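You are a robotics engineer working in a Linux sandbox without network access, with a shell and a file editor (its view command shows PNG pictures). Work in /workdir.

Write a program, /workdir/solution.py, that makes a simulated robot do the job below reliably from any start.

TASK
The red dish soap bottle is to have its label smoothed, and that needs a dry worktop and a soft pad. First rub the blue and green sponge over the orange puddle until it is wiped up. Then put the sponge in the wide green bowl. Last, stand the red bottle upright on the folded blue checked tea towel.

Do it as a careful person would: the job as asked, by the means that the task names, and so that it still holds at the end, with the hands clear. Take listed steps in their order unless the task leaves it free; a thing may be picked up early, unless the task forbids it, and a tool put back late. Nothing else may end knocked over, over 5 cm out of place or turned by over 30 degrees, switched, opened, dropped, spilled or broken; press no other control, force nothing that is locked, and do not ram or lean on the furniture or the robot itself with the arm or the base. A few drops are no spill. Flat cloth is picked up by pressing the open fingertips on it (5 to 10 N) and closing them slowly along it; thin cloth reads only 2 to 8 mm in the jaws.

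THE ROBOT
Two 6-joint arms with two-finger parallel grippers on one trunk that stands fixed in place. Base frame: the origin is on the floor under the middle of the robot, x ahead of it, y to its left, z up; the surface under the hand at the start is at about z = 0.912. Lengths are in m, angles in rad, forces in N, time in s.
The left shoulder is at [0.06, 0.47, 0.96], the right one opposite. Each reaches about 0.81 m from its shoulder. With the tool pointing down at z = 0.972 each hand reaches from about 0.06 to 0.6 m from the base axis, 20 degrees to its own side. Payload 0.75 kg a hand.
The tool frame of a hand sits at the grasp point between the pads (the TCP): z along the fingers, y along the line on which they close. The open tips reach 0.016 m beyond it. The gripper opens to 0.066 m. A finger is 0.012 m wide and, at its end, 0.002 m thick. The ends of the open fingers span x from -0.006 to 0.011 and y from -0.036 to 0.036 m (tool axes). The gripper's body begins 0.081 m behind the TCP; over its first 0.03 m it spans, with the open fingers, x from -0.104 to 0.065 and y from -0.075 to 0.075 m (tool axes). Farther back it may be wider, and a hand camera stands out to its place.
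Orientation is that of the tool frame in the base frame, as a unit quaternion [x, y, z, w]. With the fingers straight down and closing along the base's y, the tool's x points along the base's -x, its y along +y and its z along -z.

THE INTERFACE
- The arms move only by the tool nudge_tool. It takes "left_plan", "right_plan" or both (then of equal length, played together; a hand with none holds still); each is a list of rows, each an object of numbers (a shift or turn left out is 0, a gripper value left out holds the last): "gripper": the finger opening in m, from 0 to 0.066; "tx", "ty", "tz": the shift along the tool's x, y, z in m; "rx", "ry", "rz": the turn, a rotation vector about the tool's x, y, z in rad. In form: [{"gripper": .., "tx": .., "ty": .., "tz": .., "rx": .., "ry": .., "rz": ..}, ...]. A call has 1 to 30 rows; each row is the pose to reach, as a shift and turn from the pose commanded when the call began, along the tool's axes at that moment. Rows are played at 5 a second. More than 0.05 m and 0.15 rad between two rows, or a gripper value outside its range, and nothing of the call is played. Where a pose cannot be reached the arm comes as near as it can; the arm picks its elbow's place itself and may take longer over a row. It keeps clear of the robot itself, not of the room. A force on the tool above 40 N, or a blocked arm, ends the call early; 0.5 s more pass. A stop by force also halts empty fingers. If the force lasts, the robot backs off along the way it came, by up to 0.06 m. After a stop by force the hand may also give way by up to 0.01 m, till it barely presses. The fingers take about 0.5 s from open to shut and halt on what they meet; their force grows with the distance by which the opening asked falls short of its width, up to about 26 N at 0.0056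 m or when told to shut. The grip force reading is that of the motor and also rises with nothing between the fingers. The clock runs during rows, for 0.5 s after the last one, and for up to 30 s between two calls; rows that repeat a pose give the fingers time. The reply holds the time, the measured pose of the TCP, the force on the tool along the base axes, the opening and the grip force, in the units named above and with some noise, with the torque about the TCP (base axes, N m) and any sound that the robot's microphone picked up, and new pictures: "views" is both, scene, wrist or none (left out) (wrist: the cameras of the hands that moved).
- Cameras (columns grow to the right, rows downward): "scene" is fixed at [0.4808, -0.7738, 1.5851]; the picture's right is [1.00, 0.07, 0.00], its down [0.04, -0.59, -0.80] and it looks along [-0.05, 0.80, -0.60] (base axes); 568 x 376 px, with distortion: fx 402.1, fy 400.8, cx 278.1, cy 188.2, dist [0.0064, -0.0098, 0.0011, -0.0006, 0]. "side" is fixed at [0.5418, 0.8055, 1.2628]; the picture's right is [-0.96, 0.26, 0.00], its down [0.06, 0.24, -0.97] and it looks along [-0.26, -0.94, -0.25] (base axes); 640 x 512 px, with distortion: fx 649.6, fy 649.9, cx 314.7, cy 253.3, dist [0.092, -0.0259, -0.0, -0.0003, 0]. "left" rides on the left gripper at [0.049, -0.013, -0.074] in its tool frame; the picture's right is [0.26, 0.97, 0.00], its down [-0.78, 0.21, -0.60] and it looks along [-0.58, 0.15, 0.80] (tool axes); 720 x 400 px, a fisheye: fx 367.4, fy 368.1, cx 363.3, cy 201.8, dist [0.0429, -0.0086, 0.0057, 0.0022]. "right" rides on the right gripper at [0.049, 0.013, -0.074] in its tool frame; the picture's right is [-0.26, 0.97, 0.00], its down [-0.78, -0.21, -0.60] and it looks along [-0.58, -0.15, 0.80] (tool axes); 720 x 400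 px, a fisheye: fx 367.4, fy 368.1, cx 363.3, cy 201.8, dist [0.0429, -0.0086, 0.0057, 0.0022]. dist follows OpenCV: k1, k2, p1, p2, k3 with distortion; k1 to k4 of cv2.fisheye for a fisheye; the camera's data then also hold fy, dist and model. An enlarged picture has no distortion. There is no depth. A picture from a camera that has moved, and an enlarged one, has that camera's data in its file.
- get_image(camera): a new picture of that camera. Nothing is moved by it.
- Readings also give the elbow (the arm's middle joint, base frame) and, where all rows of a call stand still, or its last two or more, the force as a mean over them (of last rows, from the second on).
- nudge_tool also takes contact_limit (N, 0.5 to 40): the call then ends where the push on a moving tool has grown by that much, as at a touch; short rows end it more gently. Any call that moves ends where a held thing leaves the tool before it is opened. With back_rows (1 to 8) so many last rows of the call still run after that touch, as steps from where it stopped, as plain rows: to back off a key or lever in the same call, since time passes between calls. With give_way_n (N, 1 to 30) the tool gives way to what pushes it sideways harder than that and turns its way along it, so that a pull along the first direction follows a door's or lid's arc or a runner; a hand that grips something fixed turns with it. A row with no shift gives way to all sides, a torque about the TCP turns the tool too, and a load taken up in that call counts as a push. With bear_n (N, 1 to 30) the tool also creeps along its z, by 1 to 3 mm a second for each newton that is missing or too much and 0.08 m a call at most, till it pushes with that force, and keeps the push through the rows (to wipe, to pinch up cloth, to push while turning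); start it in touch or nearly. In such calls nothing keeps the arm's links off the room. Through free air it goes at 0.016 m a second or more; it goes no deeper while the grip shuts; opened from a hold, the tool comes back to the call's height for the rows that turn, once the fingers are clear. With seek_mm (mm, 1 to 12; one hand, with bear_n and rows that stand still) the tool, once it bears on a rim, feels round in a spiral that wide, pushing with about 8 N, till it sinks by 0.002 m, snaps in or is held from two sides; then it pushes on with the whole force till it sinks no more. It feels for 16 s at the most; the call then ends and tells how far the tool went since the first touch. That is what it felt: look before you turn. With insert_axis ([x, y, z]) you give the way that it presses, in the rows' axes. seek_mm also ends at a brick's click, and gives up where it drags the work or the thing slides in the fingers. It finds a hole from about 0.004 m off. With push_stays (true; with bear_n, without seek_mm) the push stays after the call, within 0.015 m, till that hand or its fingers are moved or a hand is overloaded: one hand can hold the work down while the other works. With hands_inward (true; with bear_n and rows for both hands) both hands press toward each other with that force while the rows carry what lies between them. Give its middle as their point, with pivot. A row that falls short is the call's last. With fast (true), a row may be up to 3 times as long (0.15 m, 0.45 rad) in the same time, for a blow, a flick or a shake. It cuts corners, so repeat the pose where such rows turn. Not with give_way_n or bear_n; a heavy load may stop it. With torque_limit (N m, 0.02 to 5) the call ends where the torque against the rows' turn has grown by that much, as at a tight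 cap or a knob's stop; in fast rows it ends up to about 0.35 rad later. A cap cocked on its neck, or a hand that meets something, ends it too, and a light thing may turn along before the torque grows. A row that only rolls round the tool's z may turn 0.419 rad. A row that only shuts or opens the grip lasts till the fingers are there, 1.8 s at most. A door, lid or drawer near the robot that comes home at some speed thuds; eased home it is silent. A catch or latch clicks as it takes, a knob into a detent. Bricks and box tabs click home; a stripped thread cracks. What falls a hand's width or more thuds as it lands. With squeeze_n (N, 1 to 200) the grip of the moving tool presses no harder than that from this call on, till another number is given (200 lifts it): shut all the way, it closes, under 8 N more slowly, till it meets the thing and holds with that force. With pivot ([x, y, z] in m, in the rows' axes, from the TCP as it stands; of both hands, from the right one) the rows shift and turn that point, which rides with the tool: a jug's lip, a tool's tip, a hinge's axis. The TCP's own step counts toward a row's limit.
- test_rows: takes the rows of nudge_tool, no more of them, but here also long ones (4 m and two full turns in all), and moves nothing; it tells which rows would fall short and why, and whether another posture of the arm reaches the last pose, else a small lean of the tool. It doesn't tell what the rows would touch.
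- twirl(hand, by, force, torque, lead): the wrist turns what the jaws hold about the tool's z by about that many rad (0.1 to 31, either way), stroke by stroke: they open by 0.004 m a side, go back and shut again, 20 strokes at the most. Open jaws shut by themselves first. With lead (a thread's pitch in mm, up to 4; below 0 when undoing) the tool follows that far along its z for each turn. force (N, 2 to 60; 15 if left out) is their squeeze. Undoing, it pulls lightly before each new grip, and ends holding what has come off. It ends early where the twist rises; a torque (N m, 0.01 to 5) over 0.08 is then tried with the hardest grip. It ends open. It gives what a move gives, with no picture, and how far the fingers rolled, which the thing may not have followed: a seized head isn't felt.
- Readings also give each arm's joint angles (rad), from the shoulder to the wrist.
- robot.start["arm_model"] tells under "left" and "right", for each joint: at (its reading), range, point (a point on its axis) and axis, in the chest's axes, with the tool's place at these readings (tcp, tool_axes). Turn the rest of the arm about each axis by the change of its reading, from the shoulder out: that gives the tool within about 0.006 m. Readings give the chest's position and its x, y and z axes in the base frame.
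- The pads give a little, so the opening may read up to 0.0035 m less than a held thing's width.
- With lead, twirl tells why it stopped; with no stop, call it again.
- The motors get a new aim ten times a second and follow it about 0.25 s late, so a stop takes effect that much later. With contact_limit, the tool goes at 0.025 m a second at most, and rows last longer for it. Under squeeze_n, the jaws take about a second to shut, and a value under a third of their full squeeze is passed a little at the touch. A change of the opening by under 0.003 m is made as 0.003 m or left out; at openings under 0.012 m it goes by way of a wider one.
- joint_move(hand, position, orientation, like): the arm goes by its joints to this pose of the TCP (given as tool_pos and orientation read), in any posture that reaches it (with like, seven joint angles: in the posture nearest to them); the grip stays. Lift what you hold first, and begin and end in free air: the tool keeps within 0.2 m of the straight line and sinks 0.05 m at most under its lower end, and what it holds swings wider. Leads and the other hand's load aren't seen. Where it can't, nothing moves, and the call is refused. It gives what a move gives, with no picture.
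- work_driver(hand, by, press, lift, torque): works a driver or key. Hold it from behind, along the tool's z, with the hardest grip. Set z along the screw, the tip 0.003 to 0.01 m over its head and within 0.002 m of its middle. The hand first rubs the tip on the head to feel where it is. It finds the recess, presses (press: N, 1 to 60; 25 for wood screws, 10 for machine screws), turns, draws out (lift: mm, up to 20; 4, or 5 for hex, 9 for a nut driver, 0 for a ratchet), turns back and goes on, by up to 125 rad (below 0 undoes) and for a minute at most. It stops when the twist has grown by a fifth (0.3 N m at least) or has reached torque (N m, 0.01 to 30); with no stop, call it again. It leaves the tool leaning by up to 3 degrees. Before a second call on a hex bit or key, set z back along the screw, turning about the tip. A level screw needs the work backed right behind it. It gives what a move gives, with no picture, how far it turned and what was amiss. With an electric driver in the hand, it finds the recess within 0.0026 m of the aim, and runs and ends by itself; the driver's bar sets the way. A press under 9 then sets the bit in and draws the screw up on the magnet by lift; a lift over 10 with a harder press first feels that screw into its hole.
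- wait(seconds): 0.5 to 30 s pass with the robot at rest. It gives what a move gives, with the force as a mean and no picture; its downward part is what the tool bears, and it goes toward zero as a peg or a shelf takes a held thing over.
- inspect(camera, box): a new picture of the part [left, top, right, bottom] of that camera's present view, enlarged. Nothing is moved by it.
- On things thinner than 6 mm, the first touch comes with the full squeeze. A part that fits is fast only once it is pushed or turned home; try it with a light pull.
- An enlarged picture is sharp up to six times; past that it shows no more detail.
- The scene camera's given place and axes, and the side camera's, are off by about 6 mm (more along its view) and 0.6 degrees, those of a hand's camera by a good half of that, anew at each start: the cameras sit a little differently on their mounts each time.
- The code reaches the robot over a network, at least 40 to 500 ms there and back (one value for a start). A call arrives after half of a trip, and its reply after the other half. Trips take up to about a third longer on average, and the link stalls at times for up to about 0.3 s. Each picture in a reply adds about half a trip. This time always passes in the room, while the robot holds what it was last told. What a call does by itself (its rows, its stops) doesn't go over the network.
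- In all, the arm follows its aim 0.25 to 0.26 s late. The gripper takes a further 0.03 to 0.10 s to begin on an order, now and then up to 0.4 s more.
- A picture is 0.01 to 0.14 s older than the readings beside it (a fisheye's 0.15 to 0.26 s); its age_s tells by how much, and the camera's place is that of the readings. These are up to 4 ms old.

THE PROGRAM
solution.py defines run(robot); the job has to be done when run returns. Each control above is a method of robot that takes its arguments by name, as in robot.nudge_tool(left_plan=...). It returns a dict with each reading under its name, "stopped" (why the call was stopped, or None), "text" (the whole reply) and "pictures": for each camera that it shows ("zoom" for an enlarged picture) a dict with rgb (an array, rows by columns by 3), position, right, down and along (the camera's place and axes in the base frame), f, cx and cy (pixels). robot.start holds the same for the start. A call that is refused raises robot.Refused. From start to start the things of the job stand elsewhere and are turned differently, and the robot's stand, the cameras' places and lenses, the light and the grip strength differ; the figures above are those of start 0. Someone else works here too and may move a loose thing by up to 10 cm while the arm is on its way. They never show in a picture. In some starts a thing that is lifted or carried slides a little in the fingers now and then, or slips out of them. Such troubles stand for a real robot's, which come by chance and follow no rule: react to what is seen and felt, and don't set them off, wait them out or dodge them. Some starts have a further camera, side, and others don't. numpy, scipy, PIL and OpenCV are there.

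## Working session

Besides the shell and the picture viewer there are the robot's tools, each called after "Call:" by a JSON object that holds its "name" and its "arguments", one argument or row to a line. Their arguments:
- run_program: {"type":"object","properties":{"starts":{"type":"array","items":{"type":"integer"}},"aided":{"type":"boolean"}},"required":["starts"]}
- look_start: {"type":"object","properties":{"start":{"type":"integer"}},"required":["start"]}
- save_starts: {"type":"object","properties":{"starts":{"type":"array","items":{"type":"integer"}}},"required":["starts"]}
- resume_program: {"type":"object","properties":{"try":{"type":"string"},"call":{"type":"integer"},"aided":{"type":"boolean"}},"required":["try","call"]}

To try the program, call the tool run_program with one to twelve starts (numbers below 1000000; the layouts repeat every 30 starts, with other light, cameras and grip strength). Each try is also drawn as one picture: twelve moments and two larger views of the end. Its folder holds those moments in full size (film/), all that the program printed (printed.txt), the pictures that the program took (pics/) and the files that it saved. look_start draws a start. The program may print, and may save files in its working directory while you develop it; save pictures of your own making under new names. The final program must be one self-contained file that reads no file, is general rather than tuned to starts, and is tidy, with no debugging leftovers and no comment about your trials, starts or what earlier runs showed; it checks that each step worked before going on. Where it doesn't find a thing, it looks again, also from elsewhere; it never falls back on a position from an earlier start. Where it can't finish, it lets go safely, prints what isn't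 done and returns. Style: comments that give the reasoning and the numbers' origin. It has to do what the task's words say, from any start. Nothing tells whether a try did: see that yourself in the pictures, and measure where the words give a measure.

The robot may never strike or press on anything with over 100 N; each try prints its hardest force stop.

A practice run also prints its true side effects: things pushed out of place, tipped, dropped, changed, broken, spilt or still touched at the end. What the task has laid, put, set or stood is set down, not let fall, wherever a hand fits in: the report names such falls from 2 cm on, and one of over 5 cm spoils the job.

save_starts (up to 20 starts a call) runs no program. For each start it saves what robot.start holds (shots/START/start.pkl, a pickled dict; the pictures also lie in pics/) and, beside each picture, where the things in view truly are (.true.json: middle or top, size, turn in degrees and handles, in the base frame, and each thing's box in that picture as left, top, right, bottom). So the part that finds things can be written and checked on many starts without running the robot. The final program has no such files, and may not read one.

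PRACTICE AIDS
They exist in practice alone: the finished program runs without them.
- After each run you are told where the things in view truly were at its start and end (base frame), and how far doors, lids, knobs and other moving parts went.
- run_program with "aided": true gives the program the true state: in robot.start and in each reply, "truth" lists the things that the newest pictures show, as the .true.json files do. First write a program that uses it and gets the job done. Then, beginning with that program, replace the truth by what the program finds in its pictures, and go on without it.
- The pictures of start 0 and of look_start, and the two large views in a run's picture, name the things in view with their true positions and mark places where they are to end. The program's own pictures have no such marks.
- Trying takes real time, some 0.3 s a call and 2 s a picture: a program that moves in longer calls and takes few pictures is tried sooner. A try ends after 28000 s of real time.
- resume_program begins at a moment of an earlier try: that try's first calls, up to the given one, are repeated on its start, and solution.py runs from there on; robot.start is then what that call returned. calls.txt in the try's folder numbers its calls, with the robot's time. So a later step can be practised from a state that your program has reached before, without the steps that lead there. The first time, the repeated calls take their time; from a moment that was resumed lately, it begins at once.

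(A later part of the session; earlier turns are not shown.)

```bash
cd /workdir && cat dev/src/d_task.py | head -420
```

```text
# ---------------------------------------------------------------------------------------------
# Room to move
# ---------------------------------------------------------------------------------------------
OPEN_HAND = hand_points(OPEN)


def cylinder_gap(points, place, radius, height):
    side = np.linalg.norm(points[..., :2] - place[:2], axis=-1) - radius
    above = points[..., 2] - TABLE - height
    return np.where((side > 0) & (above > 0), np.hypot(side, above), np.maximum(side, above)).min(axis=-1)


def bowl_gap(points, bowl):
    return cylinder_gap(points, bowl.place, BOWL_R, BOWL_H)


def bottle_gap(points, bottle):
    """The bottle counts as round and as wide as its broad side, however it is turned."""
    radius = np.interp(points[..., 2] - TABLE, BOTTLE[:, 0], BOTTLE[:, 1])
    return cylinder_gap(points, bottle.place, np.maximum(radius, CAP_R), BOTTLE_H)


def towel_depth(towel, points):
    """How far points lie inside the towel's outline."""
    local = (points - towel.place) @ towel.axes
    return rectangle_depth(TOWEL_L, TOWEL_W)(local[..., 0], local[..., 1])


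def placed(points, poses):
    """Points given in tool axes, at each of the poses."""
    return np.array([position + points @ axes.T for position, axes in poses])


# ---------------------------------------------------------------------------------------------
# The job
# ---------------------------------------------------------------------------------------------
class Setback(Exception):
    """A step went wrong in a way that looking afresh and beginning it again may mend."""


class Grasp(NamedTuple):
    """From which end the hand comes, which finger leads, its tilt, and how far off centre it grips."""
    flip: float
    side: int
    tilt: float
    along: float


class Job:
    # Leaning the fingers forward lengthens the reach and takes the hand's mount away from the
    # bottle. Much more would bring the camera, which is under them, down on the bowl's rim.
    SPONGE_TILT = np.radians(28)
    # The fingertips' height as they hold the sponge; their lower corners are 3 mm lower still.
    TIP_HEIGHT = 0.013
    # In line with its arm, as it works, the hand lies this much under its reading. Turned across
    # to pick the sponge up it errs by 5 mm more or less, so heights aren't taken over from there.
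    SAG = 0.003
    # The open fingers are only 3 mm wider than the sponge, and the hand is good to 2 mm a side.
    # So one finger leads, comes down with room to spare and shoves the sponge sideways a little;
    # that leaves the whole play to the other finger. Stages, as `sponge_pose` takes them:
    HOVER = [(0.006, 0.12, 0.26), (0.006, 0.07, 0.26), (0.006, 0.041, 0.26)]
    ENTRY = [(0.006, 0.022, 0.26), (-0.004, 0.022, 0.26), (-0.011, 0.021, 0.0), (-0.012, TIP_HEIGHT, 0.0)]
    # The sponge is soft: 2 cm of squeeze give about 5 N, ample for its weight and the rubbing.
    # Empty fingers read 1 N at most.
    SPONGE_GRIP, SPONGE_FELT = 0.038, 2.0
    # The cap is held with level fingers, which keeps the elbow well bent: near full stretch the
    # joints' friction reads as 40 N. Tilted up a little, the wrist never has to be straight.
    CAP_HOLD, CAP_TILT = (CAP_LOW + CAP_HIGH) / 2, np.radians(92)
    # How near to the shoulder a level hand can come, and between which distances it can work.
    LEVEL_NEAREST, CAP_NEAREST, CAP_REACH = 0.29, 0.35, 0.76
    # With the bottle 0.68 m out the shoulder's motor still raises the arm; at 0.70 m it stalls.
    STRONG = 0.675
    # Up to this tilt the wrist is bent downward wherever the hand is.
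    STEEP = np.radians(55)
    # Loads travel low, so that a slip is no great fall. The bottle has to pass the towel's fold.
    SPONGE_LIFT, BOTTLE_LIFT = 0.018, TOWEL_FOLD + 0.012

    def __init__(self, robot):
        self.robot = robot
        self.arms = {side: Arm(robot, side) for side in ("left", "right")}
        self.left, self.right = self.arms["left"], self.arms["right"]
        self.fixed = [name for name in ("scene", "side") if name in robot.start["pictures"]]
        # By how much each camera's given place has to be shifted to agree with the right hand.
        self.shift = {}
        self.bowl = self.bottle = self.puddle = None
        # Which arm holds something, what it is, and its points in tool axes.
        self.holder = self.held = self.load = None
        # The hand's tilts and heights at which sponge and bottle were taken off the worktop.
        self.sponge_tilt = self.sponge_height = self.cap_axes = self.cap_height = self.cap_error = None
        self.strong = self.STRONG

    # ----- Looking -----------------------------------------------------------------------------
    def view(self, camera, past_bottle=True):
        """A new picture, with the arms, what they hold and the bottle marked as in its way."""
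        picture = self.robot.get_image(camera=camera)["pictures"][camera]
        own = self.arms.get(camera)
        position, axes = own.camera_pose() if own else View.given_pose(picture)
        view = View(picture, (position + self.shift.get(camera, 0.0), axes))
        for arm in self.arms.values():
            view.screens += arm.bodies()[:2] if arm is own else arm.bodies()
        if self.held == "sponge" or (self.held and past_bottle):
            view.screens.append(self.holder.put(self.load))
        if self.bottle and past_bottle and self.held != "bottle":
            view.screens.append(self.bottle.put(BOTTLE_BODY))
        return view

    def free_arms(self):
        return [arm for arm in self.arms.values() if arm is not self.holder]

    def locate(self, name, finder, sure):
        """Find a thing with the fixed cameras, else with the free hands, else from other places.

        The first sighting whose fit reaches `sure` is taken, or else the best one.
        """
        best = None
        for swing in (None, 0.0, -0.45, 0.45):
            if swing is not None:
                for arm in self.free_arms():
                    self.stand_back(arm, swing)
            for camera in self.fixed + [arm.side for arm in self.free_arms()]:
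                view = self.view(camera, past_bottle=name != "bottle")
                thing = finder(view)
                tell(f'{name} by {camera}', thing)  #D
                if thing and thing.fit >= sure:
                    return thing
                if thing and (best is None or thing.fit > best.fit):
                    best = thing
            if best and (swing is not None or best.fit > 0.7 * sure):
                return best
        raise Setback(f"the {name} is nowhere to be seen")

    def locate_bottle(self):
        self.bottle = self.locate("bottle", find_bottle, 0.55)

    def locate_bowl(self):
        self.bowl = self.locate("bowl", find_bowl, 0.7)

    def locate_towel(self):
        return self.locate("towel", find_towel, 0.55)

    # ----- Moving ------------------------------------------------------------------------------
    def gaps(self, arm, poses, ignore=()):
        """How near the hand and its load come to the bowl and the bottle, at each pose."""
        points = placed(np.vstack([OPEN_HAND, self.load]) if arm is self.holder else OPEN_HAND, poses)
        gaps = np.ones(len(poses))
        if self.bowl and "bowl" not in ignore:
            gaps = np.minimum(gaps, bowl_gap(points, self.bowl))
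        if self.bottle and "bottle" not in ignore and not (self.held == "bottle" and arm is self.holder):
            gaps = np.minimum(gaps, bottle_gap(points, self.bottle))
        return gaps

    def drive(self, arm, poses, **options):
        """Run through poses; a stop by force and a lost load are setbacks."""
        for _ in range(12):
            why, poses = arm.follow(poses, **options)
            if arm is self.holder and not self.still_held():
                name, self.holder, self.held = self.held, None, None
                raise Setback(f"the {name} slipped out of the fingers")
            if why is None:
                return
            if "left the tool" not in why:
                raise Setback(f"the {arm.side} arm was stopped ({why})")
            # The load only shifted in the fingers: go on.
            poses = arm.through(poses[:1], 0.015) + poses[1:]
            options.pop("hold", None)
        raise Setback(f"the {arm.side} arm keeps stopping")

    def move(self, arm, position, axes=None, step=0.025, within=None):
        """Go straight to a pose and come to rest; correct a miss of more than `within` m."""
        axes = arm.axes if axes is None else axes
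        for _ in range(3):
            self.drive(arm, arm.through([(position, axes)], step), hold=2)
            if within is None or np.linalg.norm(arm.position - position) < within:
                return

    def travel(self, arm, position, axes, step=0.03, within=None):
        """Go to a pose by the lowest way that keeps 3 cm from bowl and bottle."""
        start, goal = (arm.position, arm.axes), (position, axes)
        halfway = arm.axes @ from_vector(to_vector(arm.axes.T @ axes) / 2)
        middle = (arm.position + position) / 2
        routes = [[goal]]
        routes += [[(middle - back * level(arm.heading_to(middle)), halfway), goal] for back in (0.05, 0.1, 0.15)]
        for height in np.maximum(max(arm.position[2], position[2]) - TABLE, [0.0, 0.1, 0.2, 0.28]):
            routes.append([(at_height(arm.position, height), arm.axes), (at_height(position, height), axes), goal])
        wanted = min(0.03, self.gaps(arm, [start, goal]).min() - 0.003)
        best, most = None, -np.inf
        for route in routes:
            poses = arm.through(route, step)
            gap = self.gaps(arm, poses).min() - (not all(arm.reaches(*pose, spare=-0.007) for pose in poses))
            if gap > most:
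                best, most = poses, gap
            if gap >= wanted:
                break
        print(f'  travel {arm.side} route {len(route)} gap {most:.3f} wanted {wanted:.3f}') if most < 0.03 or len(route) > 1 else 0  #D
        self.drive(arm, best, hold=2)
        if within and np.linalg.norm(arm.position - position) > within:
            self.move(arm, position, axes, within=within)

    def stand_back(self, arm, swing=0.0):
        """Out of the way and above the bottle, facing the puddle or else the shared worktop."""
        heading = arm.heading_to(self.puddle.place if self.puddle else np.array([0.4, 0.0, TABLE])) + swing
        position, axes = at_height(arm.shoulder + 0.3 * level(heading), 0.25), tool_axes(heading, 0.15)
        if np.linalg.norm(arm.position - position) > 0.015:
            self.travel(arm, position, axes)

    def still_held(self):
        """Empty fingers close up and go slack."""
        if self.held == "bottle":
            return self.holder.opening > NOZZLE_R
        return self.holder.squeeze > self.SPONGE_FELT

    def release(self, arm):
        """Open, and draw the fingers back."""
        self.holder = self.held = None
        arm.band = arm.FREE
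        arm.grip(OPEN)
        if arm.is_level():
            # The hand sags by up to 4 cm in a swing, which would wedge it on the bottle's shoulder.
            radius, heading = arm.polar(arm.position)
            back = np.clip(radius - self.LEVEL_NEAREST, 0.0, 0.10)
            self.move(arm, arm.position - back * level(heading) + 0.01 * UP, step=0.012)
            arm.swing(arm.position + 0.03 * UP, tool_axes(heading, self.STEEP))
        else:
            self.move(arm, arm.position + 0.07 * unit(-arm.axes[:, 2] + 0.2 * UP), step=0.012)

    def recover(self):
        """After a setback: put down what is held, and get both hands out of the way."""
        if self.held == "sponge":
            if apart(self.right.position, self.bowl.place) < BOWL_R + SPONGE_L / 2:
                self.travel(self.right, at_height(self.puddle.place, self.sponge_height + self.SPONGE_LIFT), self.right.axes)
            self.put_down_sponge(0.0)
        elif self.held:
            self.put_down_bottle(self.holder)
        for arm in self.arms.values():
            if arm.opening < OPEN - 0.004 or arm.is_level():
                self.release(arm)
        self.bottle = find_bottle(self.view(self.fixed[0], past_bottle=False)) or self.bottle
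        for arm in self.arms.values():
            self.stand_back(arm)

    def attempt(self, step, tries=6):
        for k in range(tries):
            try:
                if k:
                    self.recover()
                return step()
            except (Setback, self.robot.Refused) as error:
                print(f"Setback: {error}.")
        raise Setback(f"{tries} attempts failed")

    # ----- The survey --------------------------------------------------------------------------
    def survey(self):
        """Find the puddle, and make it the landmark by which the cameras agree with the hand.

        From afar a camera is wrong by up to 4 cm; the hand's, from close by, by under 1 cm.
        """
        for arm in self.arms.values():
            self.stand_back(arm)
        self.shift = {}
        self.locate_bottle()
        self.locate_bowl()
        rough = self.locate("puddle", find_puddle, 0.9)
        views = {camera: self.view(camera, past_bottle=False) for camera in self.fixed}
        self.puddle, heading = rough, self.right.heading_to(rough.place)
        # From these places the puddle shows between the picture's upper edge and the fingertips.
        for back, height in ((0.085, 0.11), (0.085, 0.11), (0.14, 0.17)):
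            self.travel(self.right, at_height(self.puddle.place, height) - back * level(heading), tool_axes(heading, self.SPONGE_TILT))
            view = self.view("right")
            close = find_puddle(view)
            tell('puddle close', close); show('puddle', view, [close.points] if close else [])  #D
            if close and close.fit > 0.9 and apart(close.place, rough.place) < 0.08:
                self.puddle = close
                break
            # A part of it still tells where to aim.
            offset = puddle_offset(view, self.puddle)
            if offset is not None:
                self.puddle = Puddle(self.puddle.points - offset)
        for camera, view in views.items():
            # The bottle may hide a part of the puddle: as this camera places it, errors and all.
            bottle = find_bottle(view)
            view.screens += [bottle.put(BOTTLE_BODY)] if bottle else []
            offset = puddle_offset(view, self.puddle)
            if offset is not None:
                self.shift[camera] = offset
        self.fixed.sort(key=lambda camera: camera not in self.shift)
        self.stand_back(self.right)

    # ----- The sponge --------------------------------------------------------------------------
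    def sponge_pose(self, sponge, grasp, gap, height, roll):
        """The hand's pose with its leading fingertip `gap` m beside the sponge, `height` m up.

        `roll` dips that finger under the other. Higher up the hand keeps back, as its camera looks ahead.
        """
        frame = sponge.axes @ turn("z", grasp.flip)
        axes = frame @ turn("x", -grasp.side * roll) @ tool_axes(0.0, grasp.tilt)
        back = np.tan(grasp.tilt) * (height - self.TIP_HEIGHT) + 0.3 * max(0.0, height - 0.045)
        tip = sponge.place + frame @ [grasp.along + 0.005 - back, grasp.side * (SPONGE_W / 2 + gap), height]
        return tip - axes @ [0.0026, grasp.side * OPEN / 2, 0.016], axes

    def choose_grasp(self, sponge):
        """Across the sponge's middle if there is room; beside the bowl, off centre."""
        best, least = None, np.inf
        for grasp in map(Grasp._make, itertools.product((0.0, np.pi), (-1, 1), self.SPONGE_TILT + np.radians([0, -12, 8]),
                                                        (0.0, -0.012, 0.012))):
            poses = [self.sponge_pose(sponge, grasp, *stage) for stage in self.HOVER + self.ENTRY]
            if not all(self.right.reaches(*pose) for pose in poses):
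                continue
            off_line = abs(bearing(level(sponge.yaw + grasp.flip - self.right.heading_to(sponge.place))))
            crowded = max(0.0, 0.008 - self.gaps(self.right, poses, ["bottle"]).min())
            crowded += 2 * max(0.0, 0.02 - self.gaps(self.right, poses, ["bowl"]).min())
            # In units of 1 mm too little room: a right angle at the wrist counts as 1.2 mm, and
            # 12 mm off centre as 2 mm. The shove had better go away from the worktop's front edge.
            cost = 1000 * crowded + 0.5 * off_line ** 2 + 10 * abs(grasp.tilt - self.SPONGE_TILT) + 160 * abs(grasp.along)
            cost -= 0.3 * grasp.side * np.sin(sponge.yaw + grasp.flip)
            # Of two equals, the hand keeps to the one that it is turned to.
            cost += 0.2 * np.linalg.norm(to_vector(self.right.axes.T @ poses[0][1]))
            if cost < least:
                best, least = grasp, cost
        if best is None:
            raise Setback("the sponge is out of reach")
        print('grasp', best, least)  #D
        return best

    def pick_sponge(self):
        """Steer the open fingers round the sponge by the hand's camera, and check how they sit."""
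        arm = self.right
        self.locate_bottle()
        self.locate_bowl()
        sponge = self.locate("sponge", lambda view: find_sponge(view, self.bowl), 0.7)
        grasp = self.choose_grasp(sponge)
        for _ in range(3):
            self.travel(arm, *self.sponge_pose(sponge, grasp, *self.HOVER[0]))
            view = self.view(arm.side)
            guesses = [sponge, find_sponge(view, self.bowl)]
            sponge = max((refine_sponge(view, guess) for guess in guesses if guess), key=lambda thing: thing.fit)
            tell('sponge first', sponge); show('sponge', view, [sponge.put(PAD_BODY), sponge.put(SPONGE_BODY)])  #D
            if sponge.fit < 0.6:
                raise Setback("the sponge isn't where it was")
            # In another posture the hand errs otherwise, so a longer way calls for a new search.
            grasp = self.choose_grasp(sponge)
            if np.linalg.norm(self.sponge_pose(sponge, grasp, *self.HOVER[0])[0] - arm.position) < 0.03:
                break
        for stage in self.HOVER[1:] + self.HOVER[-1:] * 3:
            self.move(arm, *self.sponge_pose(sponge, grasp, *stage), step=0.015)
            view = self.view(arm.side)
            sponge = refine_sponge(view, sponge)
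            miss = self.sponge_pose(sponge, grasp, *stage)[0] - arm.position
            tell(f'sponge {stage[1]} miss {(miss * 1000).round(1)}', sponge); show('sponge', view, [sponge.put(PAD_BODY), sponge.put(SPONGE_BODY)])  #D
            if sponge.fit < 0.55:
                raise Setback("the sponge isn't where it was")
            if stage is self.HOVER[-1] and np.linalg.norm(miss) < 0.004:
                break
        self.drive(arm, arm.through([self.sponge_pose(sponge, grasp, *stage) for stage in self.ENTRY], 0.003, spin=0.04), hold=2)
        view = self.view(arm.side)
        shoved = sponge.place + sponge.axes @ turn("z", grasp.flip) @ [0.0, grasp.side * self.ENTRY[-1][0], 0.0]
        inside = refine_sponge(view, Thing(shoved, sponge.yaw, lean=sponge.lean))
        tell(f'sponge in {(inside.put(0.027 * UP) - arm.position) @ arm.axes}', inside); show('sponge', view, [inside.put(PAD_BODY), inside.put(SPONGE_BODY)])  #D
        # A finger that has come down on the sponge's edge dents and tips it.
        if inside.fit < 0.7 or np.linalg.norm(inside.lean - sponge.lean) > 0.08 or apart(inside.place, shoved) > 0.012:
            self.move(arm, arm.position + 0.05 * UP, step=0.012)
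            raise Setback("the fingers didn't come round the sponge")
        arm.grip(self.SPONGE_GRIP)
        self.holder, self.held = arm, "sponge"
        self.load = (inside.put(SPONGE_BODY) - arm.position) @ arm.axes
        self.sponge_tilt = float(np.arccos(-arm.axes[2, 2]))
        self.sponge_height = arm.position[2] - inside.place[2] + self.SAG
        self.move(arm, arm.position + self.SPONGE_LIFT * UP, step=0.009, within=0.005)

    def put_down_sponge(self, floor):
        """Let the sponge go on a floor `floor` m over the worktop, and feel that it stays behind.

        It is too soft for its touch to be felt through the joints' friction, so this goes by height.
        It fills the open fingers and may wedge in them as it springs back. It is loose only while
        they open, so it gets some room to slide down then, and a little more at each new try.
        """
        arm = self.right
        place, axes = at_height(arm.position, self.sponge_height + floor), arm.axes
        self.holder = self.held = None
        for room in (0.007, 0.016, 0.023, 0.03):
            self.move(arm, place + room * UP, axes, step=0.008, within=0.004)
            arm.grip(OPEN)
            # From here the fingers close above a sponge that has stayed behind, even if it leans.
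            self.move(arm, place + 0.039 * UP, axes, step=0.008, within=0.006)
            arm.grip(self.SPONGE_GRIP)
            if arm.squeeze < self.SPONGE_FELT:
                return self.release(arm)
        self.holder, self.held = arm, "sponge"
        raise Setback("the sponge sticks in the fingers")

    def wiping_lanes(self, dirt, height):
        """The hand's axes and a path on which the sponge passes over all of `dirt`, both ways."""
        arm, middle = self.right, dirt.mean(axis=0)
        steps = np.arange(-0.09, 0.091, 0.0075)
        best = None
        for swing in np.radians([0, -20, 20, -40, 40, -60, 60]):
            heading = arm.heading_to(middle) + swing
            frame, axes = turn("z", heading), tool_axes(heading, self.sponge_tilt)
            grid = at_height(middle, height) + box(steps, steps, [0.0]) @ frame.T
            free = grid[(self.gaps(arm, [(point, axes) for point in grid]) > 0.018) & [arm.reaches(p, axes) for p in grid]]
            if not len(free):
                continue
            # The sponge presses hardest near the fingers: count dirt that they can't get close to.
            offsets = abs((dirt[:, None] - free[None]) @ frame)[..., :2] / [SPONGE_L / 2, SPONGE_W / 2]
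            cost = np.maximum(offsets.max(axis=2).min(axis=1) - 0.3, 0).mean() + 0.02 * abs(swing)
            if best is None or cost < best[0]:
                best = cost, frame, axes, free
            if cost < 0.02:
                break
        if best is None:
            raise Setback("there is no room to wipe")
        _, frame, axes, free = best
        local = (dirt - middle) @ frame
        low, high = local.min(axis=0)[:2], local.max(axis=0)[:2]
        corners = []
        for way in (0, 1):
            # Strokes overshoot by 1.5 cm; lanes are less than half the sponge's width apart.
            lanes = np.linspace(low[1 - way], high[1 - way], int(np.ceil((high - low)[1 - way] / 0.025)) + 1)
            ends = [low[way] - 0.015, high[way] + 0.015]
```

```bash
cd /workdir && cat dev/src/d_task.py | tail -n +421
```

```text
            for k, lane in enumerate(lanes):
                corners += [np.roll([end, lane], way) for end in (ends[::-1] if k % 2 else ends)]
        path = np.vstack([np.linspace(a, b, int(np.linalg.norm(b - a) / 0.015) + 2)[:-1] for a, b in zip(corners, corners[1:])] + corners[-1:])
        path = at_height(middle, height) + path @ frame[:, :2].T
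        # Points that come too near the bottle or the bowl give way to the nearest free ones.
        distances = np.linalg.norm(path[:, None] - free[None], axis=2)
        print('lanes', np.degrees(bearing(frame[:, 0])), best[0], len(path), distances.min(axis=1).max())  #D
        return axes, np.where(distances.min(axis=1, keepdims=True) > 0.0055, free[distances.argmin(axis=1)], path)

    def rub(self, dirt, depth):
        """Rub with the hand `depth` m under the height at which the sponge just lies on the worktop.

        The foam is the spring: pressing by force would sink it till the fingertips scrape.
        """
        arm = self.right
        axes, path = self.wiping_lanes(dirt, self.sponge_height - depth)
        self.travel(arm, at_height(path[0], self.sponge_height + self.SPONGE_LIFT), axes, step=0.02, within=0.008)
        self.move(arm, path[0], axes, step=0.007)
        self.drive(arm, arm.through([(point, axes) for point in path[1:]], 0.02), hold=2)
        self.view('left'); self.view('right')  #D
        self.move(arm, at_height(arm.position, self.sponge_height + self.SPONGE_LIFT), axes, step=0.01, within=0.006)

    def dirt_left(self, warmth):
        """The worktop points at the puddle's place that are warmer in colour than the rest."""
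        arm = self.right
        heading = arm.heading_to(self.puddle.place)
        aside = at_height(self.puddle.place, self.sponge_height + self.SPONGE_LIFT) - 0.13 * level(heading)
        self.travel(arm, aside, tool_axes(heading, self.sponge_tilt), step=0.02, within=0.008)
        steps = np.arange(-0.1, 0.101, 0.002)
        points = self.puddle.place + box(steps, steps, [0.0])
        beyond = beyond_hull(hull_of(self.puddle.points[:, :2]), points[:, :2])
        seen, dirty = np.zeros(len(points), bool), np.zeros(len(points), bool)

        def blurred(values):
            """Over 14 mm, which evens out the worktop's speckle."""
            return cv2.blur(values.reshape(len(steps), -1).astype(np.float32), (7, 7)).ravel()

        for swing in (0.0, -0.3, 0.3):
            self.stand_back(self.left, swing)
            for camera in self.fixed + ["left"]:
                view = self.view(camera)
                clear = view.sees(points)
                for body in (self.bottle.put(BOTTLE_BODY), self.bowl.put(BOWL_BODY), arm.put(self.load)):
                    clear &= ~view.covers(body, points, 0.012)
                warm = view.read(view.warmth, view.project(points)[None])[0]
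                if (clear & (beyond > 0.015)).sum() < 500:
                    continue
                warm = blurred((warm - np.median(warm[clear & (beyond > 0.015)])) * clear)
                # Rubbing smears the puddle by up to 2 cm.
                seen, dirty = seen | clear, dirty | (clear & (beyond < 0.02) & (warm > warmth))
                print('dirt', camera, clear[beyond < 0].mean(), warm[beyond < 0.02].max()); show('dirt', view, [self.puddle.points])  #D
            if seen[beyond < 0].mean() > 0.97:
                break
        # What no camera could see counts as still wet.
        return points[dirty | (~seen & (beyond < -0.005))]

    def wipe(self):
        if self.held != "sponge":
            self.pick_sponge()
        dirt = self.puddle.points
        # Each round presses harder; the fingertips' corners start 10 mm up. A faint tint that
        # outlasts several rounds is no liquid but light thrown back by the bottle.
        for depth, warmth in ((0.003, 0.07), (0.005, 0.09), (0.007, 0.13), (0.008, 0.2)):
            self.locate_bottle()
            self.locate_bowl()
            self.rub(dirt, depth)
            dirt = self.dirt_left(warmth)
            if not len(dirt):
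                return
        raise Setback("some of the puddle is still there")

    def sponge_in_bowl(self):
        """Whether the sponge's blue sides show in the bowl's well."""
        steps = np.arange(-0.06, 0.061, 0.002)
        points = at_height(self.bowl.place, 0.025) + box(steps, steps, [0.0])
        for camera in self.fixed + list(self.arms):
            view = self.view(camera)
            blue = view.read(view.blue, view.project(points)[None])[0] * view.sees(points)
            print('blue in bowl', camera, blue.sum() * 0.002 ** 2); show('inbowl', view, [points])  #D
            # A fifth of the sponge's short side.
            if blue.sum() * 0.002 ** 2 > 0.2 * SPONGE_W * SPONGE_H:
                return True
        return False

    def bowl_pose(self, lift):
        """The hand's pose with the sponge `lift` m over the bowl's floor, as central as it reaches."""
        arm = self.right
        heading = arm.heading_to(self.bowl.place)
        for short, more in sorted(itertools.product(np.arange(0, 0.041, 0.005), np.radians(np.arange(0, 21, 2))),
                                  key=lambda option: option[0] / 0.005 + option[1] / np.radians(3)):
            position = at_height(self.bowl.place, self.sponge_height + BOWL_FLOOR) - short * level(heading)
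            axes = tool_axes(heading, self.sponge_tilt + more)
            if arm.reaches(position + 0.03 * UP, axes):
                return position + lift * UP, axes
        raise Setback("the bowl is out of reach")

    def stow_sponge(self):
        arm = self.right
        self.locate_bowl()
        if self.held != "sponge":
            if self.sponge_in_bowl():
                return
            self.pick_sponge()
        self.locate_bottle()
        # The sponge passes the rim with 1.5 cm to spare, and rises only just before it.
        over = BOWL_H - BOWL_FLOOR + 0.015
        for _ in range(3):
            aimed = self.bowl
            position, axes = self.bowl_pose(over)
            way = level(arm.heading_to(position))
            if apart(arm.position, aimed.place) > BOWL_R:
                before = at_height(aimed.place, self.sponge_height + self.SPONGE_LIFT) - (BOWL_R + 0.075) * way
                self.travel(arm, before, axes, step=0.02)
                self.locate_bowl()
                if apart(aimed.place, self.bowl.place) > 0.015:
                    continue
                self.move(arm, np.r_[before[:2], position[2]], axes, step=0.015, within=0.006)
            self.move(arm, position - 0.04 * way, axes, step=0.015)
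            self.locate_bowl()
            if apart(aimed.place, self.bowl.place) < 0.015:
                break
        self.view('right')  #D
        self.move(arm, *self.bowl_pose(0.02), step=0.012, within=0.008)
        self.view('right')  #D
        self.put_down_sponge(BOWL_FLOOR)
        self.stand_back(arm)
        self.locate_bowl()
        if not self.sponge_in_bowl():
            raise Setback("the sponge isn't in the bowl")

    # ----- The bottle --------------------------------------------------------------------------
    def carry_costs(self, arm, starts, goals):
        """For each start and goal, what it costs the arm to carry the bottle so: 1, and the risks."""
        ends = starts[:, None] - arm.shoulder, goals[None] - arm.shoulder
        r0, r1 = (np.hypot(end[..., 0], end[..., 1]) for end in ends)
        a0, a1 = (np.arctan2(end[..., 1], end[..., 0]) for end in ends)
        inward = r1 < r0 - Plan.CELL
        bowl = self.bowl.place - arm.shoulder
        gaps = np.array([np.hypot(radius * np.cos(angle) - bowl[0], radius * np.sin(angle) - bowl[1]) - BOWL_R - BOTTLE[0, 1]
                         for radius, angle in ((r0 + share * (r1 - r0), a0 + share * (a1 - a0)) for share in np.linspace(0, 1, 7))])
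        # What is to spare of the reach, of the shoulder's strength, and of the room beside the
        # bowl (1 cm, unless it stood nearer). The last 3.5 cm of each cost up to half a carry more.
        spare = np.array([self.CAP_REACH - np.maximum(r0, r1), np.where(inward, self.strong - r0, 1.0),
                          gaps.min(axis=0) - np.minimum(0.01, gaps[0] - 0.002)])
        cost = 1 + np.linalg.norm(ends[1] - ends[0], axis=2) + 0.5 * np.maximum(1 - spare / 0.035, 0).sum(axis=0)
        return np.where((spare.min(axis=0) < 0) | (r1 < self.CAP_NEAREST), np.inf, cost)

    def plan_carry(self, arms, start, towel):
        """Which of the arms takes the bottle, and whither: to the towel's middle, or on its way.

        Far out, an arm can swing the bottle round and push it farther, but not draw it in. The
        shoulders are so far apart that one arm's swing brings it nearer to the other's.
        """
        # Between bottle, towel, puddle and bowl there is worktop, and nothing else on it. The
        # foot has to stand wholly on the towel or wholly beside it, with 2.5 cm for errors.
        corners = np.array([start, towel.place, self.puddle.place, self.bowl.place])[:, :2]
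        grid = box(Plan.X[::2], Plan.Y[::2], [TABLE])
        depth = towel_depth(towel, grid) / (BOTTLE[0, 1] + 0.025)
        places = np.vstack([towel.place, grid[(depth > 1) | (depth < -1) & (beyond_hull(hull_of(corners), grid[:, :2]) < 0.015)]])
        onward = np.minimum(*(self.carry_costs(arm, places, places) for arm in self.arms.values()))
        remaining = np.r_[0.0, np.full(len(places) - 1, np.inf)]
        for _ in range(3):
            remaining = np.minimum(remaining, (onward + remaining).min(axis=1))
        totals = np.vstack([self.carry_costs(arm, at_height(start, 0)[None], places) + remaining for arm in arms])
        if not np.isfinite(totals.min()):
            raise Setback("the bottle can't be brought to the towel")
        which, place = np.unravel_index(totals.argmin(), totals.shape)
        print('plan', arms[which].side, start[:2], '->', places[place][:2], f'{totals.min():.2f} r {apart(start, arms[which].shoulder):.3f} -> {apart(places[place], arms[which].shoulder):.3f}') if hasattr(self, 'robot') else 0  #D
        return arms[which], places[place]

    def cap_pose(self, arm, bottle, back):
        """The hand's pose `back` m short of the cap, square to the bottle."""
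        cap = bottle.put(self.CAP_HOLD * UP)
        radius, heading = arm.polar(cap)
        back = min(back, radius - self.LEVEL_NEAREST)
        # The cap is taken 3 mm deeper than the TCP, well clear of the fingers' ends.
        return cap + (0.003 - back) * level(heading), from_vector([*bottle.lean, 0.0]) @ tool_axes(heading, self.CAP_TILT)

    def sight_cap(self, arm, bottle, search=False):
        """The bottle by the hand's camera, starting from where it is thought to be."""
        view = self.view(arm.side, past_bottle=False)
        guesses = [bottle, find_bottle(view, np.linspace(-0.02, 0.02, 5)) if search else None]
        # With its posture, the hand's error changes by up to 6 degrees: 2 cm at the cap.
        shifts = sorted(box([-0.012, 0, 0.012], np.linspace(-0.024, 0.024, 5), [0]), key=np.linalg.norm)[1:]
        guesses += [Thing(bottle.place + arm.axes @ shift, bottle.yaw, lean=bottle.lean) for shift in shifts]
        best = None
        for guess in filter(None, guesses):
            found = refine_bottle(view, guess)
            best = found if best is None or found.fit > best.fit else best
            if best.fit > 0.65:
                break
        tell('cap', best); show('bottle', view, [best.put(p) for p in BOTTLE_PIECES])  #D
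        if best.fit < 0.45 or apart(best.put(CAP_LOW * UP), self.bottle.place) > 0.06:
            raise Setback("the bottle isn't where it was")
        return best

    def pick_bottle(self, arm):
        """Take the bottle by its cap: that is round, and the bottle hangs upright from it."""
        position, _ = self.cap_pose(arm, self.bottle, 0.15)
        self.travel(arm, position, tool_axes(arm.heading_to(position), self.STEEP))
        bottle = self.sight_cap(arm, self.bottle, search=True)
        arm.swing(*self.cap_pose(arm, bottle, 0.13))
        for back in (0.09, 0.04, 0.0, 0.0, 0.0, 0.0, 0.0):
            self.move(arm, *self.cap_pose(arm, bottle, back), step=0.015)
            bottle = self.sight_cap(arm, bottle)
            position, axes = self.cap_pose(arm, bottle, back)
            miss = position - arm.position
            print(f'   back {back} miss {(miss @ axes * 1000).round(1)}')  #D
            if back == 0 and max(abs(miss @ axes[:, :2])) < 0.002 and np.linalg.norm(miss) < 0.005:
                break
        arm.grip(0.0)
        if not self.on_cap(arm):
            raise Setback("the fingers missed the cap")
        # A level hand's reading is up to 3 cm off. The way is planned in the cameras' terms, so
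        # the difference is noted, from a new look if the arm leaves the view free.
        seen = find_bottle(self.view(self.fixed[0], past_bottle=False))
        tell('gripped', seen)  #D
        if seen and seen.fit > 0.45 and apart(seen.place, arm.position) < 0.05:
            self.bottle = seen
        self.cap_error = arm.polar(arm.position) - arm.polar(self.bottle.place)
        print('cap error', self.cap_error)  #D
        self.holder, self.held = arm, "bottle"
        self.load = (bottle.put(BOTTLE_BODY) - arm.position) @ arm.axes
        self.cap_height, self.cap_axes = arm.position[2] - TABLE, turn("z", -arm.heading_to(arm.position)) @ arm.axes

    @staticmethod
    def on_cap(arm):
        """On the cap the opening reads 26.5 mm; on the nozzle above it, 11 mm less."""
        return 1.5 * CAP_R < arm.opening < 2.2 * CAP_R

    def held_at(self, arm):
        """The held bottle's distance and heading from the shoulder, as the fixed cameras would see it."""
        return arm.polar(arm.position) - self.cap_error

    def haul(self, arm, radius, heading, lift):
        """Take the bottle along an arc round the shoulder, on which no joint has to turn back."""
        start = np.r_[self.held_at(arm), arm.position[2] - TABLE]
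        end = np.array([radius, heading, self.cap_height + lift])
        # Rows of 14 mm along the worktop, or 7 mm up or down.
        count = 1 + int(np.linalg.norm((end - start) * [1, radius, 2]) / 0.014)
        poses = []
        for radius, heading, height in np.linspace(start, end, count + 1)[1:] + np.r_[self.cap_error, 0.0]:
            position, axes = at_height(arm.shoulder + radius * level(heading), height), turn("z", heading) @ self.cap_axes
            poses.append((arm.by_elbow(position, axes) if start[0] > self.strong else position, axes))
        self.drive(arm, poses, hold=2)

    def carry_bottle(self, arm, goal):
        """Lift the bottle and carry it in short legs, after each of which height and grip are checked.

        If it slips, it lands with its nozzle still between the fingers, and no call stops for that.
        Dragged on by its nozzle, it topples after 5 cm (13 degrees): a leg is half of that at most.
        """
        start, end = self.held_at(arm), arm.polar(goal)
        arm.band = arm.LADEN
        self.drive(arm, [(arm.position, arm.axes)], hold=1)
        if end[0] < start[0] - 0.01 and arm.position[2] < TABLE + self.cap_height + 0.01:
            # Rising at this slant is the shoulder's work alone, and so shows whether it is up to it.
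            start[0] -= 0.35 * self.BOTTLE_LIFT
        for point in np.linspace(start, end, 2 + int(np.linalg.norm((end - start) * [1, max(start[0], end[0])]) / 0.025)):
            for _ in range(3):
                self.haul(arm, *point, self.BOTTLE_LIFT)
                if not self.on_cap(arm):
                    raise Setback("the bottle has slid in the fingers")
                sag = TABLE + self.cap_height + self.BOTTLE_LIFT - arm.position[2]
                if abs(sag) < 0.005:
                    break
            if sag > 0.01:
                self.strong = min(self.strong, self.held_at(arm)[0] - 0.015)
                raise Setback("the arm can't bear the bottle so far out")

    def put_down_bottle(self, arm):
        """Lower the bottle till the hand bears on it with 5 N, and let go."""
        # Caught by its nozzle, it hangs that much lower, if it doesn't stand already.
        standing = TABLE + self.cap_height + (0.0 if self.on_cap(arm) else BOTTLE_H - CAP_HIGH)
        if arm.position[2] > standing + 0.016:
            self.haul(arm, *self.held_at(arm), standing + 0.013 - TABLE - self.cap_height)
        for _ in range(3):
            before = arm.position[2]
            self.drive(arm, [(arm.position, arm.axes)], hold=9, bear_n=5, insert_axis=(-UP @ arm.axes).tolist())
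            if arm.position[2] < standing + TOWEL_H + 0.005 or before - arm.position[2] < 0.003:
                break
        self.bottle = Thing(at_height(arm.position, 0))
        self.release(arm)

    def stand_bottle(self):
        for _ in range(6):
            self.locate_bottle()
            towel = self.locate_towel()
            # So near the middle, the foot is 2.5 cm or more from any edge.
            if apart(self.bottle.place, towel.place) < TOWEL_W / 2 - BOTTLE[0, 1] - 0.025:
                return
            self.locate_bowl()
            arm, _ = self.plan_carry([self.left, self.right], self.bottle.place, towel)
            self.pick_bottle(arm)
            place = self.bottle.place
            for _ in range(3):
                _, place = self.plan_carry([arm], place, towel)
                self.carry_bottle(arm, place)
                # The towel may have been moved meanwhile.
                aimed, towel = towel, self.locate_towel()
                if apart(aimed.place, towel.place) < 0.035:
                    break
            self.put_down_bottle(arm)
            self.stand_back(arm)
        raise Setback("the bottle doesn't stand on the towel")


def run(robot):
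    job = Job(robot)
    steps = [("finding the puddle", job.survey), ("wiping up the puddle", job.wipe),
             ("putting the sponge in the bowl", job.stow_sponge), ("standing the bottle on the towel", job.stand_bottle)]
    for k, (name, step) in enumerate(steps):
        print('=====', name)  #D
        try:
            job.attempt(step)
        except Setback as error:
            try:
                job.recover()
            except (Setback, robot.Refused) as further:
                print(f"The hands couldn't be cleared: {further}.")
            print(f"Not done ({error}): " + "; ".join(left for left, _ in steps[max(k, 1):]) + ".")
            return
    print("Done: the puddle is wiped up, the sponge is in the bowl, and the bottle stands on the towel.")
```

```bash
cd /workdir && cat dev/log.sh; ls; ls runs 2>/dev/null | tail -15; for r in 022 023 024 031; do for d in $(ls -d */${r}_* ${r}_* 2>/dev/null); do echo $d; done; done | head -3
```

```text
#!/bin/bash
# log.sh RUN_START [from-pattern] [to-pattern]: compact log (Q=1 keeps joint angles)
f=$(ls -d /workdir/runs/${1%_*}_start${1#*_})/log.txt
q='s/ q \[[^]]*\]//'; [ -n "$Q" ] && q='s/xxxx//'
grep -v 'stops so far\|^JOINTS\|^TEXT' $f | sed -n "/${2:-.}/,/${3:-NEVERMATCH}/p" | sed -E 's/ +/ /g; s/\[ /[/g; s/ \]/]/g; s/ rot \[[^]]*\]//; '"$q"'; s/; the commanded pose is now the measured one//; s/ \(the readings are from after the stop\)//; s/ \((right|left) hand\)//; s/the force on the tool passed its limit/FORCE/; s/ yaw 0.0 lean \[0. 0.\]//; s/ lean \[0. 0.\]//' | cut -c1-${W:-200}
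dev
pics
runs
shots
solution.py
start0
028_start46
029_start46
030_start46
031_start420
031_start421
031_start422
031_start423
031_start424
031_start425
031_start426
031_start427
031_start428
031_start429
031_start430
031_start431
runs/022_start1
runs/022_start13
runs/022_start14
```

```bash
cd /workdir && dev/log.sh 031_429 "standing the" | grep -v '^ \[' | head -40; echo; for d in runs/022_* runs/023_* runs/024_* runs/031_*; do echo -n "$(basename $d): "; for n in bottle towel bowl sponge puddle; do echo -n "$n["; grep -h "^$n by" $d/log.txt | awk '{printf "%s:%s ", substr($3,1,2), $NF}' | tr ' ' '\n' | sort | uniq | awk -F: 'NF==2{c[$1]++; if(!($1 in lo)||$2<lo[$1])lo[$1]=$2; if($2>hi[$1])hi[$1]=$2} END{for(k in c) printf "%s %s-%s ", k, lo[k], hi[k]}'; echo -n "] "; done; echo; done
```

```text
===== standing the bottle on the towel
bottle by scene [0.5386 0.1049 0.912] yaw 162.5 fit 0.50
bottle by left [0.5692 0.0612 0.912] yaw -18.1 fit 0.80
towel by scene [0.47 0.312 0.912] yaw 88.0 fit 0.65
bowl by scene [0.6031 -0.1349 0.912] fit 1.00
plan left [0.5692 0.0612] -> [0.47 0.312] 1.46 r 0.653 -> 0.439
cap [0.5447 0.0921 0.9163] yaw -20.3 lean [2.8 -3.5] fit 0.98
cap [0.5419 0.0873 0.9176] yaw -19.1 lean [2.5 -4.7] fit 0.87
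 back 0.09 miss [3.6 -4.1 0.]
cap [0.5426 0.0885 0.9166] yaw -19.3 lean [2.5 -4.7] fit 0.76
 back 0.04 miss [2.5 -1.1 -0.6]
cap [0.5456 0.0882 0.9156] yaw -19.4 lean [2.2 -5.5] fit 0.66
 back 0.0 miss [-0.6 1.3 -1.4]
gripped [0.5461 0.1073 0.912] yaw 156.1 fit 0.48
cap error [0.0059 -0.056]
plan left [0.5461 0.1073] -> [0.47 0.312] 1.22 r 0.607 -> 0.439
towel by scene [0.47 0.312 0.912] yaw 88.0 fit 0.50
towel by right [0.506 0.312 0.912] yaw 84.0 fit 0.58
plan left [0.47 0.312] -> [0.506 0.312] 1.04 r 0.439 -> 0.473
towel by scene [0.47 0.312 0.912] yaw 88.0 fit 0.48
towel by right [0.506 0.312 0.912] yaw 84.0 fit 0.63
bottle by scene [0.5253 0.3136 0.912] yaw 10.4 fit 0.75
towel by scene [0.47 0.312 0.912] yaw 88.0 fit 0.52
towel by left [0.494 0.292 0.912] yaw 84.0 fit 0.58
Done: the puddle is wiped up, the sponge is in the bowl, and the bottle stands on the towel.

022_start1: bottle[sc 0.70-None si 0.86-0.86 ] towel[le 0.60-0.60 sc 0.46-0.70 ri 0.49-0.49 si 0.43-0.44 ] bowl[sc 1.00-1.00 ] sponge[sc 1.00-1.00 ] puddle[sc 0.66-0.66 si 1.00-1.00 ] 
022_start13: bottle[sc 0.70-0.79 ] towel[le 0.66-0.66 sc 0.51-0.81 si 0.52-0.58 ] bowl[sc 1.00-1.00 ] sponge[sc 1.00-1.00 ] puddle[sc 1.00-1.00 ] 
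022_start14: bottle[sc 0.70-0.78 ] towel[sc 0.61-0.86 ] bowl[sc 1.00-1.00 ] sponge[sc 1.00-1.00 ] puddle[sc 1.00-1.00 ] 
022_start18: bottle[sc 0.71-0.74 ] towel[sc 0.45-0.84 ri 0.44-0.44 si 0.44-0.44 ] bowl[sc 0.90-1.00 ] sponge[sc 1.00-1.00 ] puddle[sc 0.62-0.62 si 1.00-1.00 ] 
022_start2: bottle[sc 0.73-0.86 ] towel[sc 0.62-0.74 ] bowl[sc 1.00-1.00 ] sponge[sc 1.00-1.00 ] puddle[sc 1.00-1.00 ] 
022_start21: bottle[sc 0.79-0.87 ] towel[sc 0.50-0.89 si 0.62-0.62 ] bowl[sc 1.00-1.00 ] sponge[sc 1.00-1.00 ] puddle[sc 1.00-1.00 ] 
022_start29: bottle[sc 0.66-0.83 ] towel[le 0.67-0.67 sc 0.50-0.77 si 0.55-0.58 ] bowl[sc 0.90-1.00 ] sponge[sc 0.94-0.94 ] puddle[sc 1.00-1.00 ] 
022_start4: bottle[sc 0.80-0.83 ] towel[sc 0.64-0.73 ] bowl[sc 1.00-1.00 ] sponge[sc 1.00-1.00 ] puddle[sc 1.00-1.00 ] 
022_start5: bottle[sc 0.84-0.84 si 0.75-0.93 ] towel[sc 0.52-0.63 ri 0.48-0.48 si 0.45-0.66 ] bowl[sc 1.00-1.00 si 0.89-0.98 ] sponge[si 0.96-0.96 ] puddle[sc 0.55-0.55 si 1.00-1.00 ] 
022_start7: bottle[sc 0.77-0.82 ] towel[sc 0.42-0.83 si 0.71-0.72 ] bowl[sc 0.98-1.00 ] sponge[sc 1.00-1.00 ] puddle[sc 1.00-1.00 ] 
022_start8: bottle[sc 0.88-0.95 ] towel[le 0.51-0.51 sc 0.64-None si 0.51-0.51 ] bowl[sc 0.96-1.00 ] sponge[sc 1.00-1.00 ] puddle[sc 1.00-1.00 ] 
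022_start9: bottle[sc 0.42-0.59 si 0.86-0.88 ] towel[sc 0.55-0.71 ] bowl[sc 1.00-1.00 ] sponge[sc 1.00-1.00 ] puddle[sc 0.98-0.98 ] 
023_start101: bottle[sc 0.54-0.76 si 0.77-0.79 ] towel[sc 0.60-0.88 ] bowl[sc 0.98-1.00 ] sponge[sc 1.00-1.00 ] puddle[sc 1.00-1.00 ] 
023_start132: bottle[sc 0.83-0.88 ] towel[sc 0.55-0.60 si 0.77-0.77 ] bowl[sc 1.00-1.00 ] sponge[sc 1.00-1.00 ] puddle[sc 1.00-1.00 ] 
023_start163: bottle[le None-None sc 0.76-None ri None-None si None-None ] towel[sc 0.55-0.55 ] bowl[sc 1.00-1.00 ] sponge[sc 1.00-1.00 ] puddle[sc 1.00-1.00 ] 
023_start194: bottle[sc 0.70-0.75 ] towel[sc 0.68-0.89 ] bowl[sc 0.97-1.00 ] sponge[sc 1.00-1.00 ] puddle[sc 1.00-1.00 ] 
023_start45: bottle[sc 0.71-0.81 ] towel[sc 0.62-0.88 ] bowl[sc 1.00-1.00 ] sponge[sc 1.00-1.00 ] puddle[sc 1.00-1.00 ] 
023_start46: bottle[sc 0.72-0.90 ] towel[le 0.36-0.36 sc 0.39-0.65 ri 0.26-0.30 si 0.47-0.50 ] bowl[sc 0.85-1.00 ] sponge[sc 0.99-1.00 ] puddle[sc 1.00-1.00 ] 
023_start49: bottle[sc 0.63-None si 0.94-0.94 ] towel[le 0.48-0.48 sc 0.47-0.69 ri 0.38-0.38 si 0.47-0.69 ] bowl[sc 1.00-1.00 ] sponge[sc 1.00-1.00 ] puddle[sc 1.00-1.00 ] 
023_start50: bottle[sc 0.49-0.71 si 0.81-0.81 ] towel[sc 0.52-0.73 si 0.56-0.56 ] bowl[sc 0.98-1.00 ] sponge[sc 1.00-1.00 ] puddle[sc 1.00-1.00 ] 
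023_start55: bottle[sc 0.81-0.89 ] towel[sc 0.54-0.78 si 0.56-0.56 ] bowl[sc 1.00-1.00 ] sponge[sc 1.00-1.00 ] puddle[sc 1.00-1.00 ] 
023_start56: bottle[sc 0.79-0.80 ] towel[le 0.62-0.62 sc 0.46-0.69 si 0.50-0.58 ] bowl[sc 1.00-1.00 ] sponge[sc 1.00-1.00 ] puddle[sc 0.75-0.75 si 1.00-1.00 ] 
023_start57: bottle[sc 0.61-0.83 ] towel[sc 0.33-0.66 si 0.59-0.61 ] bowl[sc 1.00-1.00 ] sponge[sc 1.00-1.00 ] puddle[sc 1.00-1.00 ] 
023_start58: bottle[sc 0.69-0.79 ] towel[sc 0.58-0.62 ] bowl[sc 1.00-1.00 ] sponge[sc 1.00-1.00 ] puddle[sc 1.00-1.00 ] 
024_start132: bottle[sc 0.82-0.88 ] towel[sc 0.56-0.60 ] bowl[sc 1.00-1.00 ] sponge[sc 1.00-1.00 ] puddle[sc 1.00-1.00 ] 
024_start163: bottle[sc 0.75-0.85 ] towel[sc 0.56-0.65 ] bowl[sc 1.00-1.00 ] sponge[sc 1.00-1.00 ] puddle[sc 1.00-1.00 ] 
024_start200: bottle[sc 0.73-0.78 ] towel[le 0.54-0.73 sc 0.42-None ri None-None si 0.37-0.55 ] bowl[sc 0.95-1.00 ] sponge[sc 1.00-1.00 ] puddle[sc 1.00-1.00 ] 
024_start21: bottle[sc 0.80-0.86 ] towel[sc 0.49-0.88 si 0.61-0.61 ] bowl[sc 1.00-1.00 ] sponge[sc 1.00-1.00 ] puddle[sc 1.00-1.00 ] 
024_start231: bottle[sc 0.81-0.87 ] towel[sc 0.39-0.92 si 0.64-0.64 ] bowl[sc 1.00-1.00 ] sponge[sc 1.00-1.00 ] puddle[sc 1.00-1.00 ] 
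024_start262: bottle[sc 0.86-0.97 ] towel[sc 0.52-0.88 si 0.58-0.58 ] bowl[sc 0.98-1.00 ] sponge[sc 1.00-1.00 ] puddle[sc 1.00-1.00 ] 
024_start293: bottle[sc 0.84-0.88 ] towel[sc 0.65-0.83 ] bowl[sc 1.00-1.00 ] sponge[sc 1.00-1.00 ] puddle[sc 1.00-1.00 ] 
024_start324: bottle[sc 0.52-0.65 si 0.80-0.80 ] towel[le 0.61-0.61 sc 0.34-0.69 ri 0.32-0.42 si 0.21-0.29 ] bowl[sc 0.98-1.00 ] sponge[sc 1.00-1.00 ] puddle[sc 1.00-1.00 ] 
024_start355: bottle[sc 0.65-0.80 ] towel[le 0.64-0.64 sc 0.52-0.70 si 0.48-0.65 ] bowl[sc 0.98-1.00 ] sponge[sc 1.00-1.00 ] puddle[sc 1.00-1.00 ] 
024_start386: bottle[sc 0.60-0.82 ] towel[sc 0.57-0.86 ] bowl[sc 0.97-1.00 ] sponge[sc 1.00-1.00 ] puddle[sc 1.00-1.00 ] 
024_start46: bottle[sc 0.84-0.90 ] towel[le 0.40-0.40 sc 0.39-0.66 ri 0.26-0.29 si 0.46-0.47 ] bowl[sc 0.86-0.98 ] sponge[sc 1.00-1.00 ] puddle[sc 1.00-1.00 ] 
024_start5: bottle[sc 0.85-0.85 si 0.76-0.93 ] towel[sc 0.49-0.64 ri 0.44-0.44 si 0.45-0.66 ] bowl[sc 1.00-1.00 si 0.89-0.96 ] sponge[si 0.96-0.96 ] puddle[sc 0.52-0.52 si 1.00-1.00 ] 
031_start420: bottle[sc 0.83-0.90 ] towel[sc 0.58-0.68 ] bowl[sc 1.00-1.00 ] sponge[sc 1.00-1.00 ] puddle[sc 1.00-1.00 ] 
031_start421: bottle[sc 0.63-0.78 ] towel[le 0.60-0.60 sc 0.38-0.64 ri 0.39-0.43 ] bowl[sc 1.00-1.00 ] sponge[sc 1.00-1.00 ] puddle[le 1.00-1.00 sc 0.76-0.76 ] 
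031_start422: bottle[sc 0.67-0.73 ] towel[sc 0.61-0.89 ] bowl[sc 1.00-1.00 ] sponge[sc 1.00-1.00 ] puddle[sc 1.00-1.00 ] 
031_start423: bottle[sc 0.72-0.78 ] towel[le 0.47-0.71 sc 0.45-0.68 ri 0.31-None ] bowl[sc 1.00-1.00 ] sponge[sc 1.00-1.00 ] puddle[sc 1.00-1.00 ] 
031_start424: bottle[le 0.26-None sc 0.47-None ri 0.63-0.69 ] towel[le 0.54-0.54 sc 0.44-0.71 ri 0.21-0.28 ] bowl[sc 1.00-1.00 ] sponge[sc 1.00-1.00 ] puddle[sc 1.00-1.00 ] 
031_start425: bottle[sc 0.62-0.70 ] towel[le 0.39-0.39 sc 0.47-0.69 ri 0.43-0.45 ] bowl[sc 1.00-1.00 ] sponge[sc 1.00-1.00 ] puddle[le 1.00-1.00 sc 0.65-0.65 ] 
031_start426: bottle[sc 0.77-0.86 ] towel[le 0.67-0.67 sc 0.34-0.80 ri 0.71-0.71 ] bowl[sc 1.00-1.00 ] sponge[sc 1.00-1.00 ] puddle[sc 1.00-1.00 ] 
031_start427: bottle[sc 0.74-0.80 ] towel[le 0.49-0.51 sc 0.37-0.73 ri 0.27-0.27 ] bowl[sc 1.00-1.00 ] sponge[sc 1.00-1.00 ] puddle[sc 1.00-1.00 ] 
031_start428: bottle[sc 0.89-0.95 ] towel[le 0.58-0.59 sc 0.39-0.68 ] bowl[sc 1.00-1.00 ] sponge[sc 1.00-1.00 ] puddle[sc 1.00-1.00 ] 
031_start429: bottle[le 0.64-0.80 sc 0.46-0.75 ] towel[le 0.58-0.58 sc 0.48-0.65 ri 0.58-0.63 ] bowl[sc 0.98-1.00 ] sponge[sc 1.00-1.00 ] puddle[sc 1.00-1.00 ] 
031_start430: bottle[sc 0.80-0.87 ] towel[le 0.54-0.54 sc 0.38-0.66 ri 0.36-0.49 ] bowl[sc 0.98-1.00 ] sponge[sc 0.96-0.96 ] puddle[sc 1.00-1.00 ] 
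031_start431: bottle[sc 0.73-0.81 ] towel[le 0.43-0.46 sc 0.36-0.91 ri 0.22-0.22 ] bowl[sc 1.00-1.00 ] sponge[sc 1.00-1.00 ] puddle[sc 1.00-1.00 ] 
```

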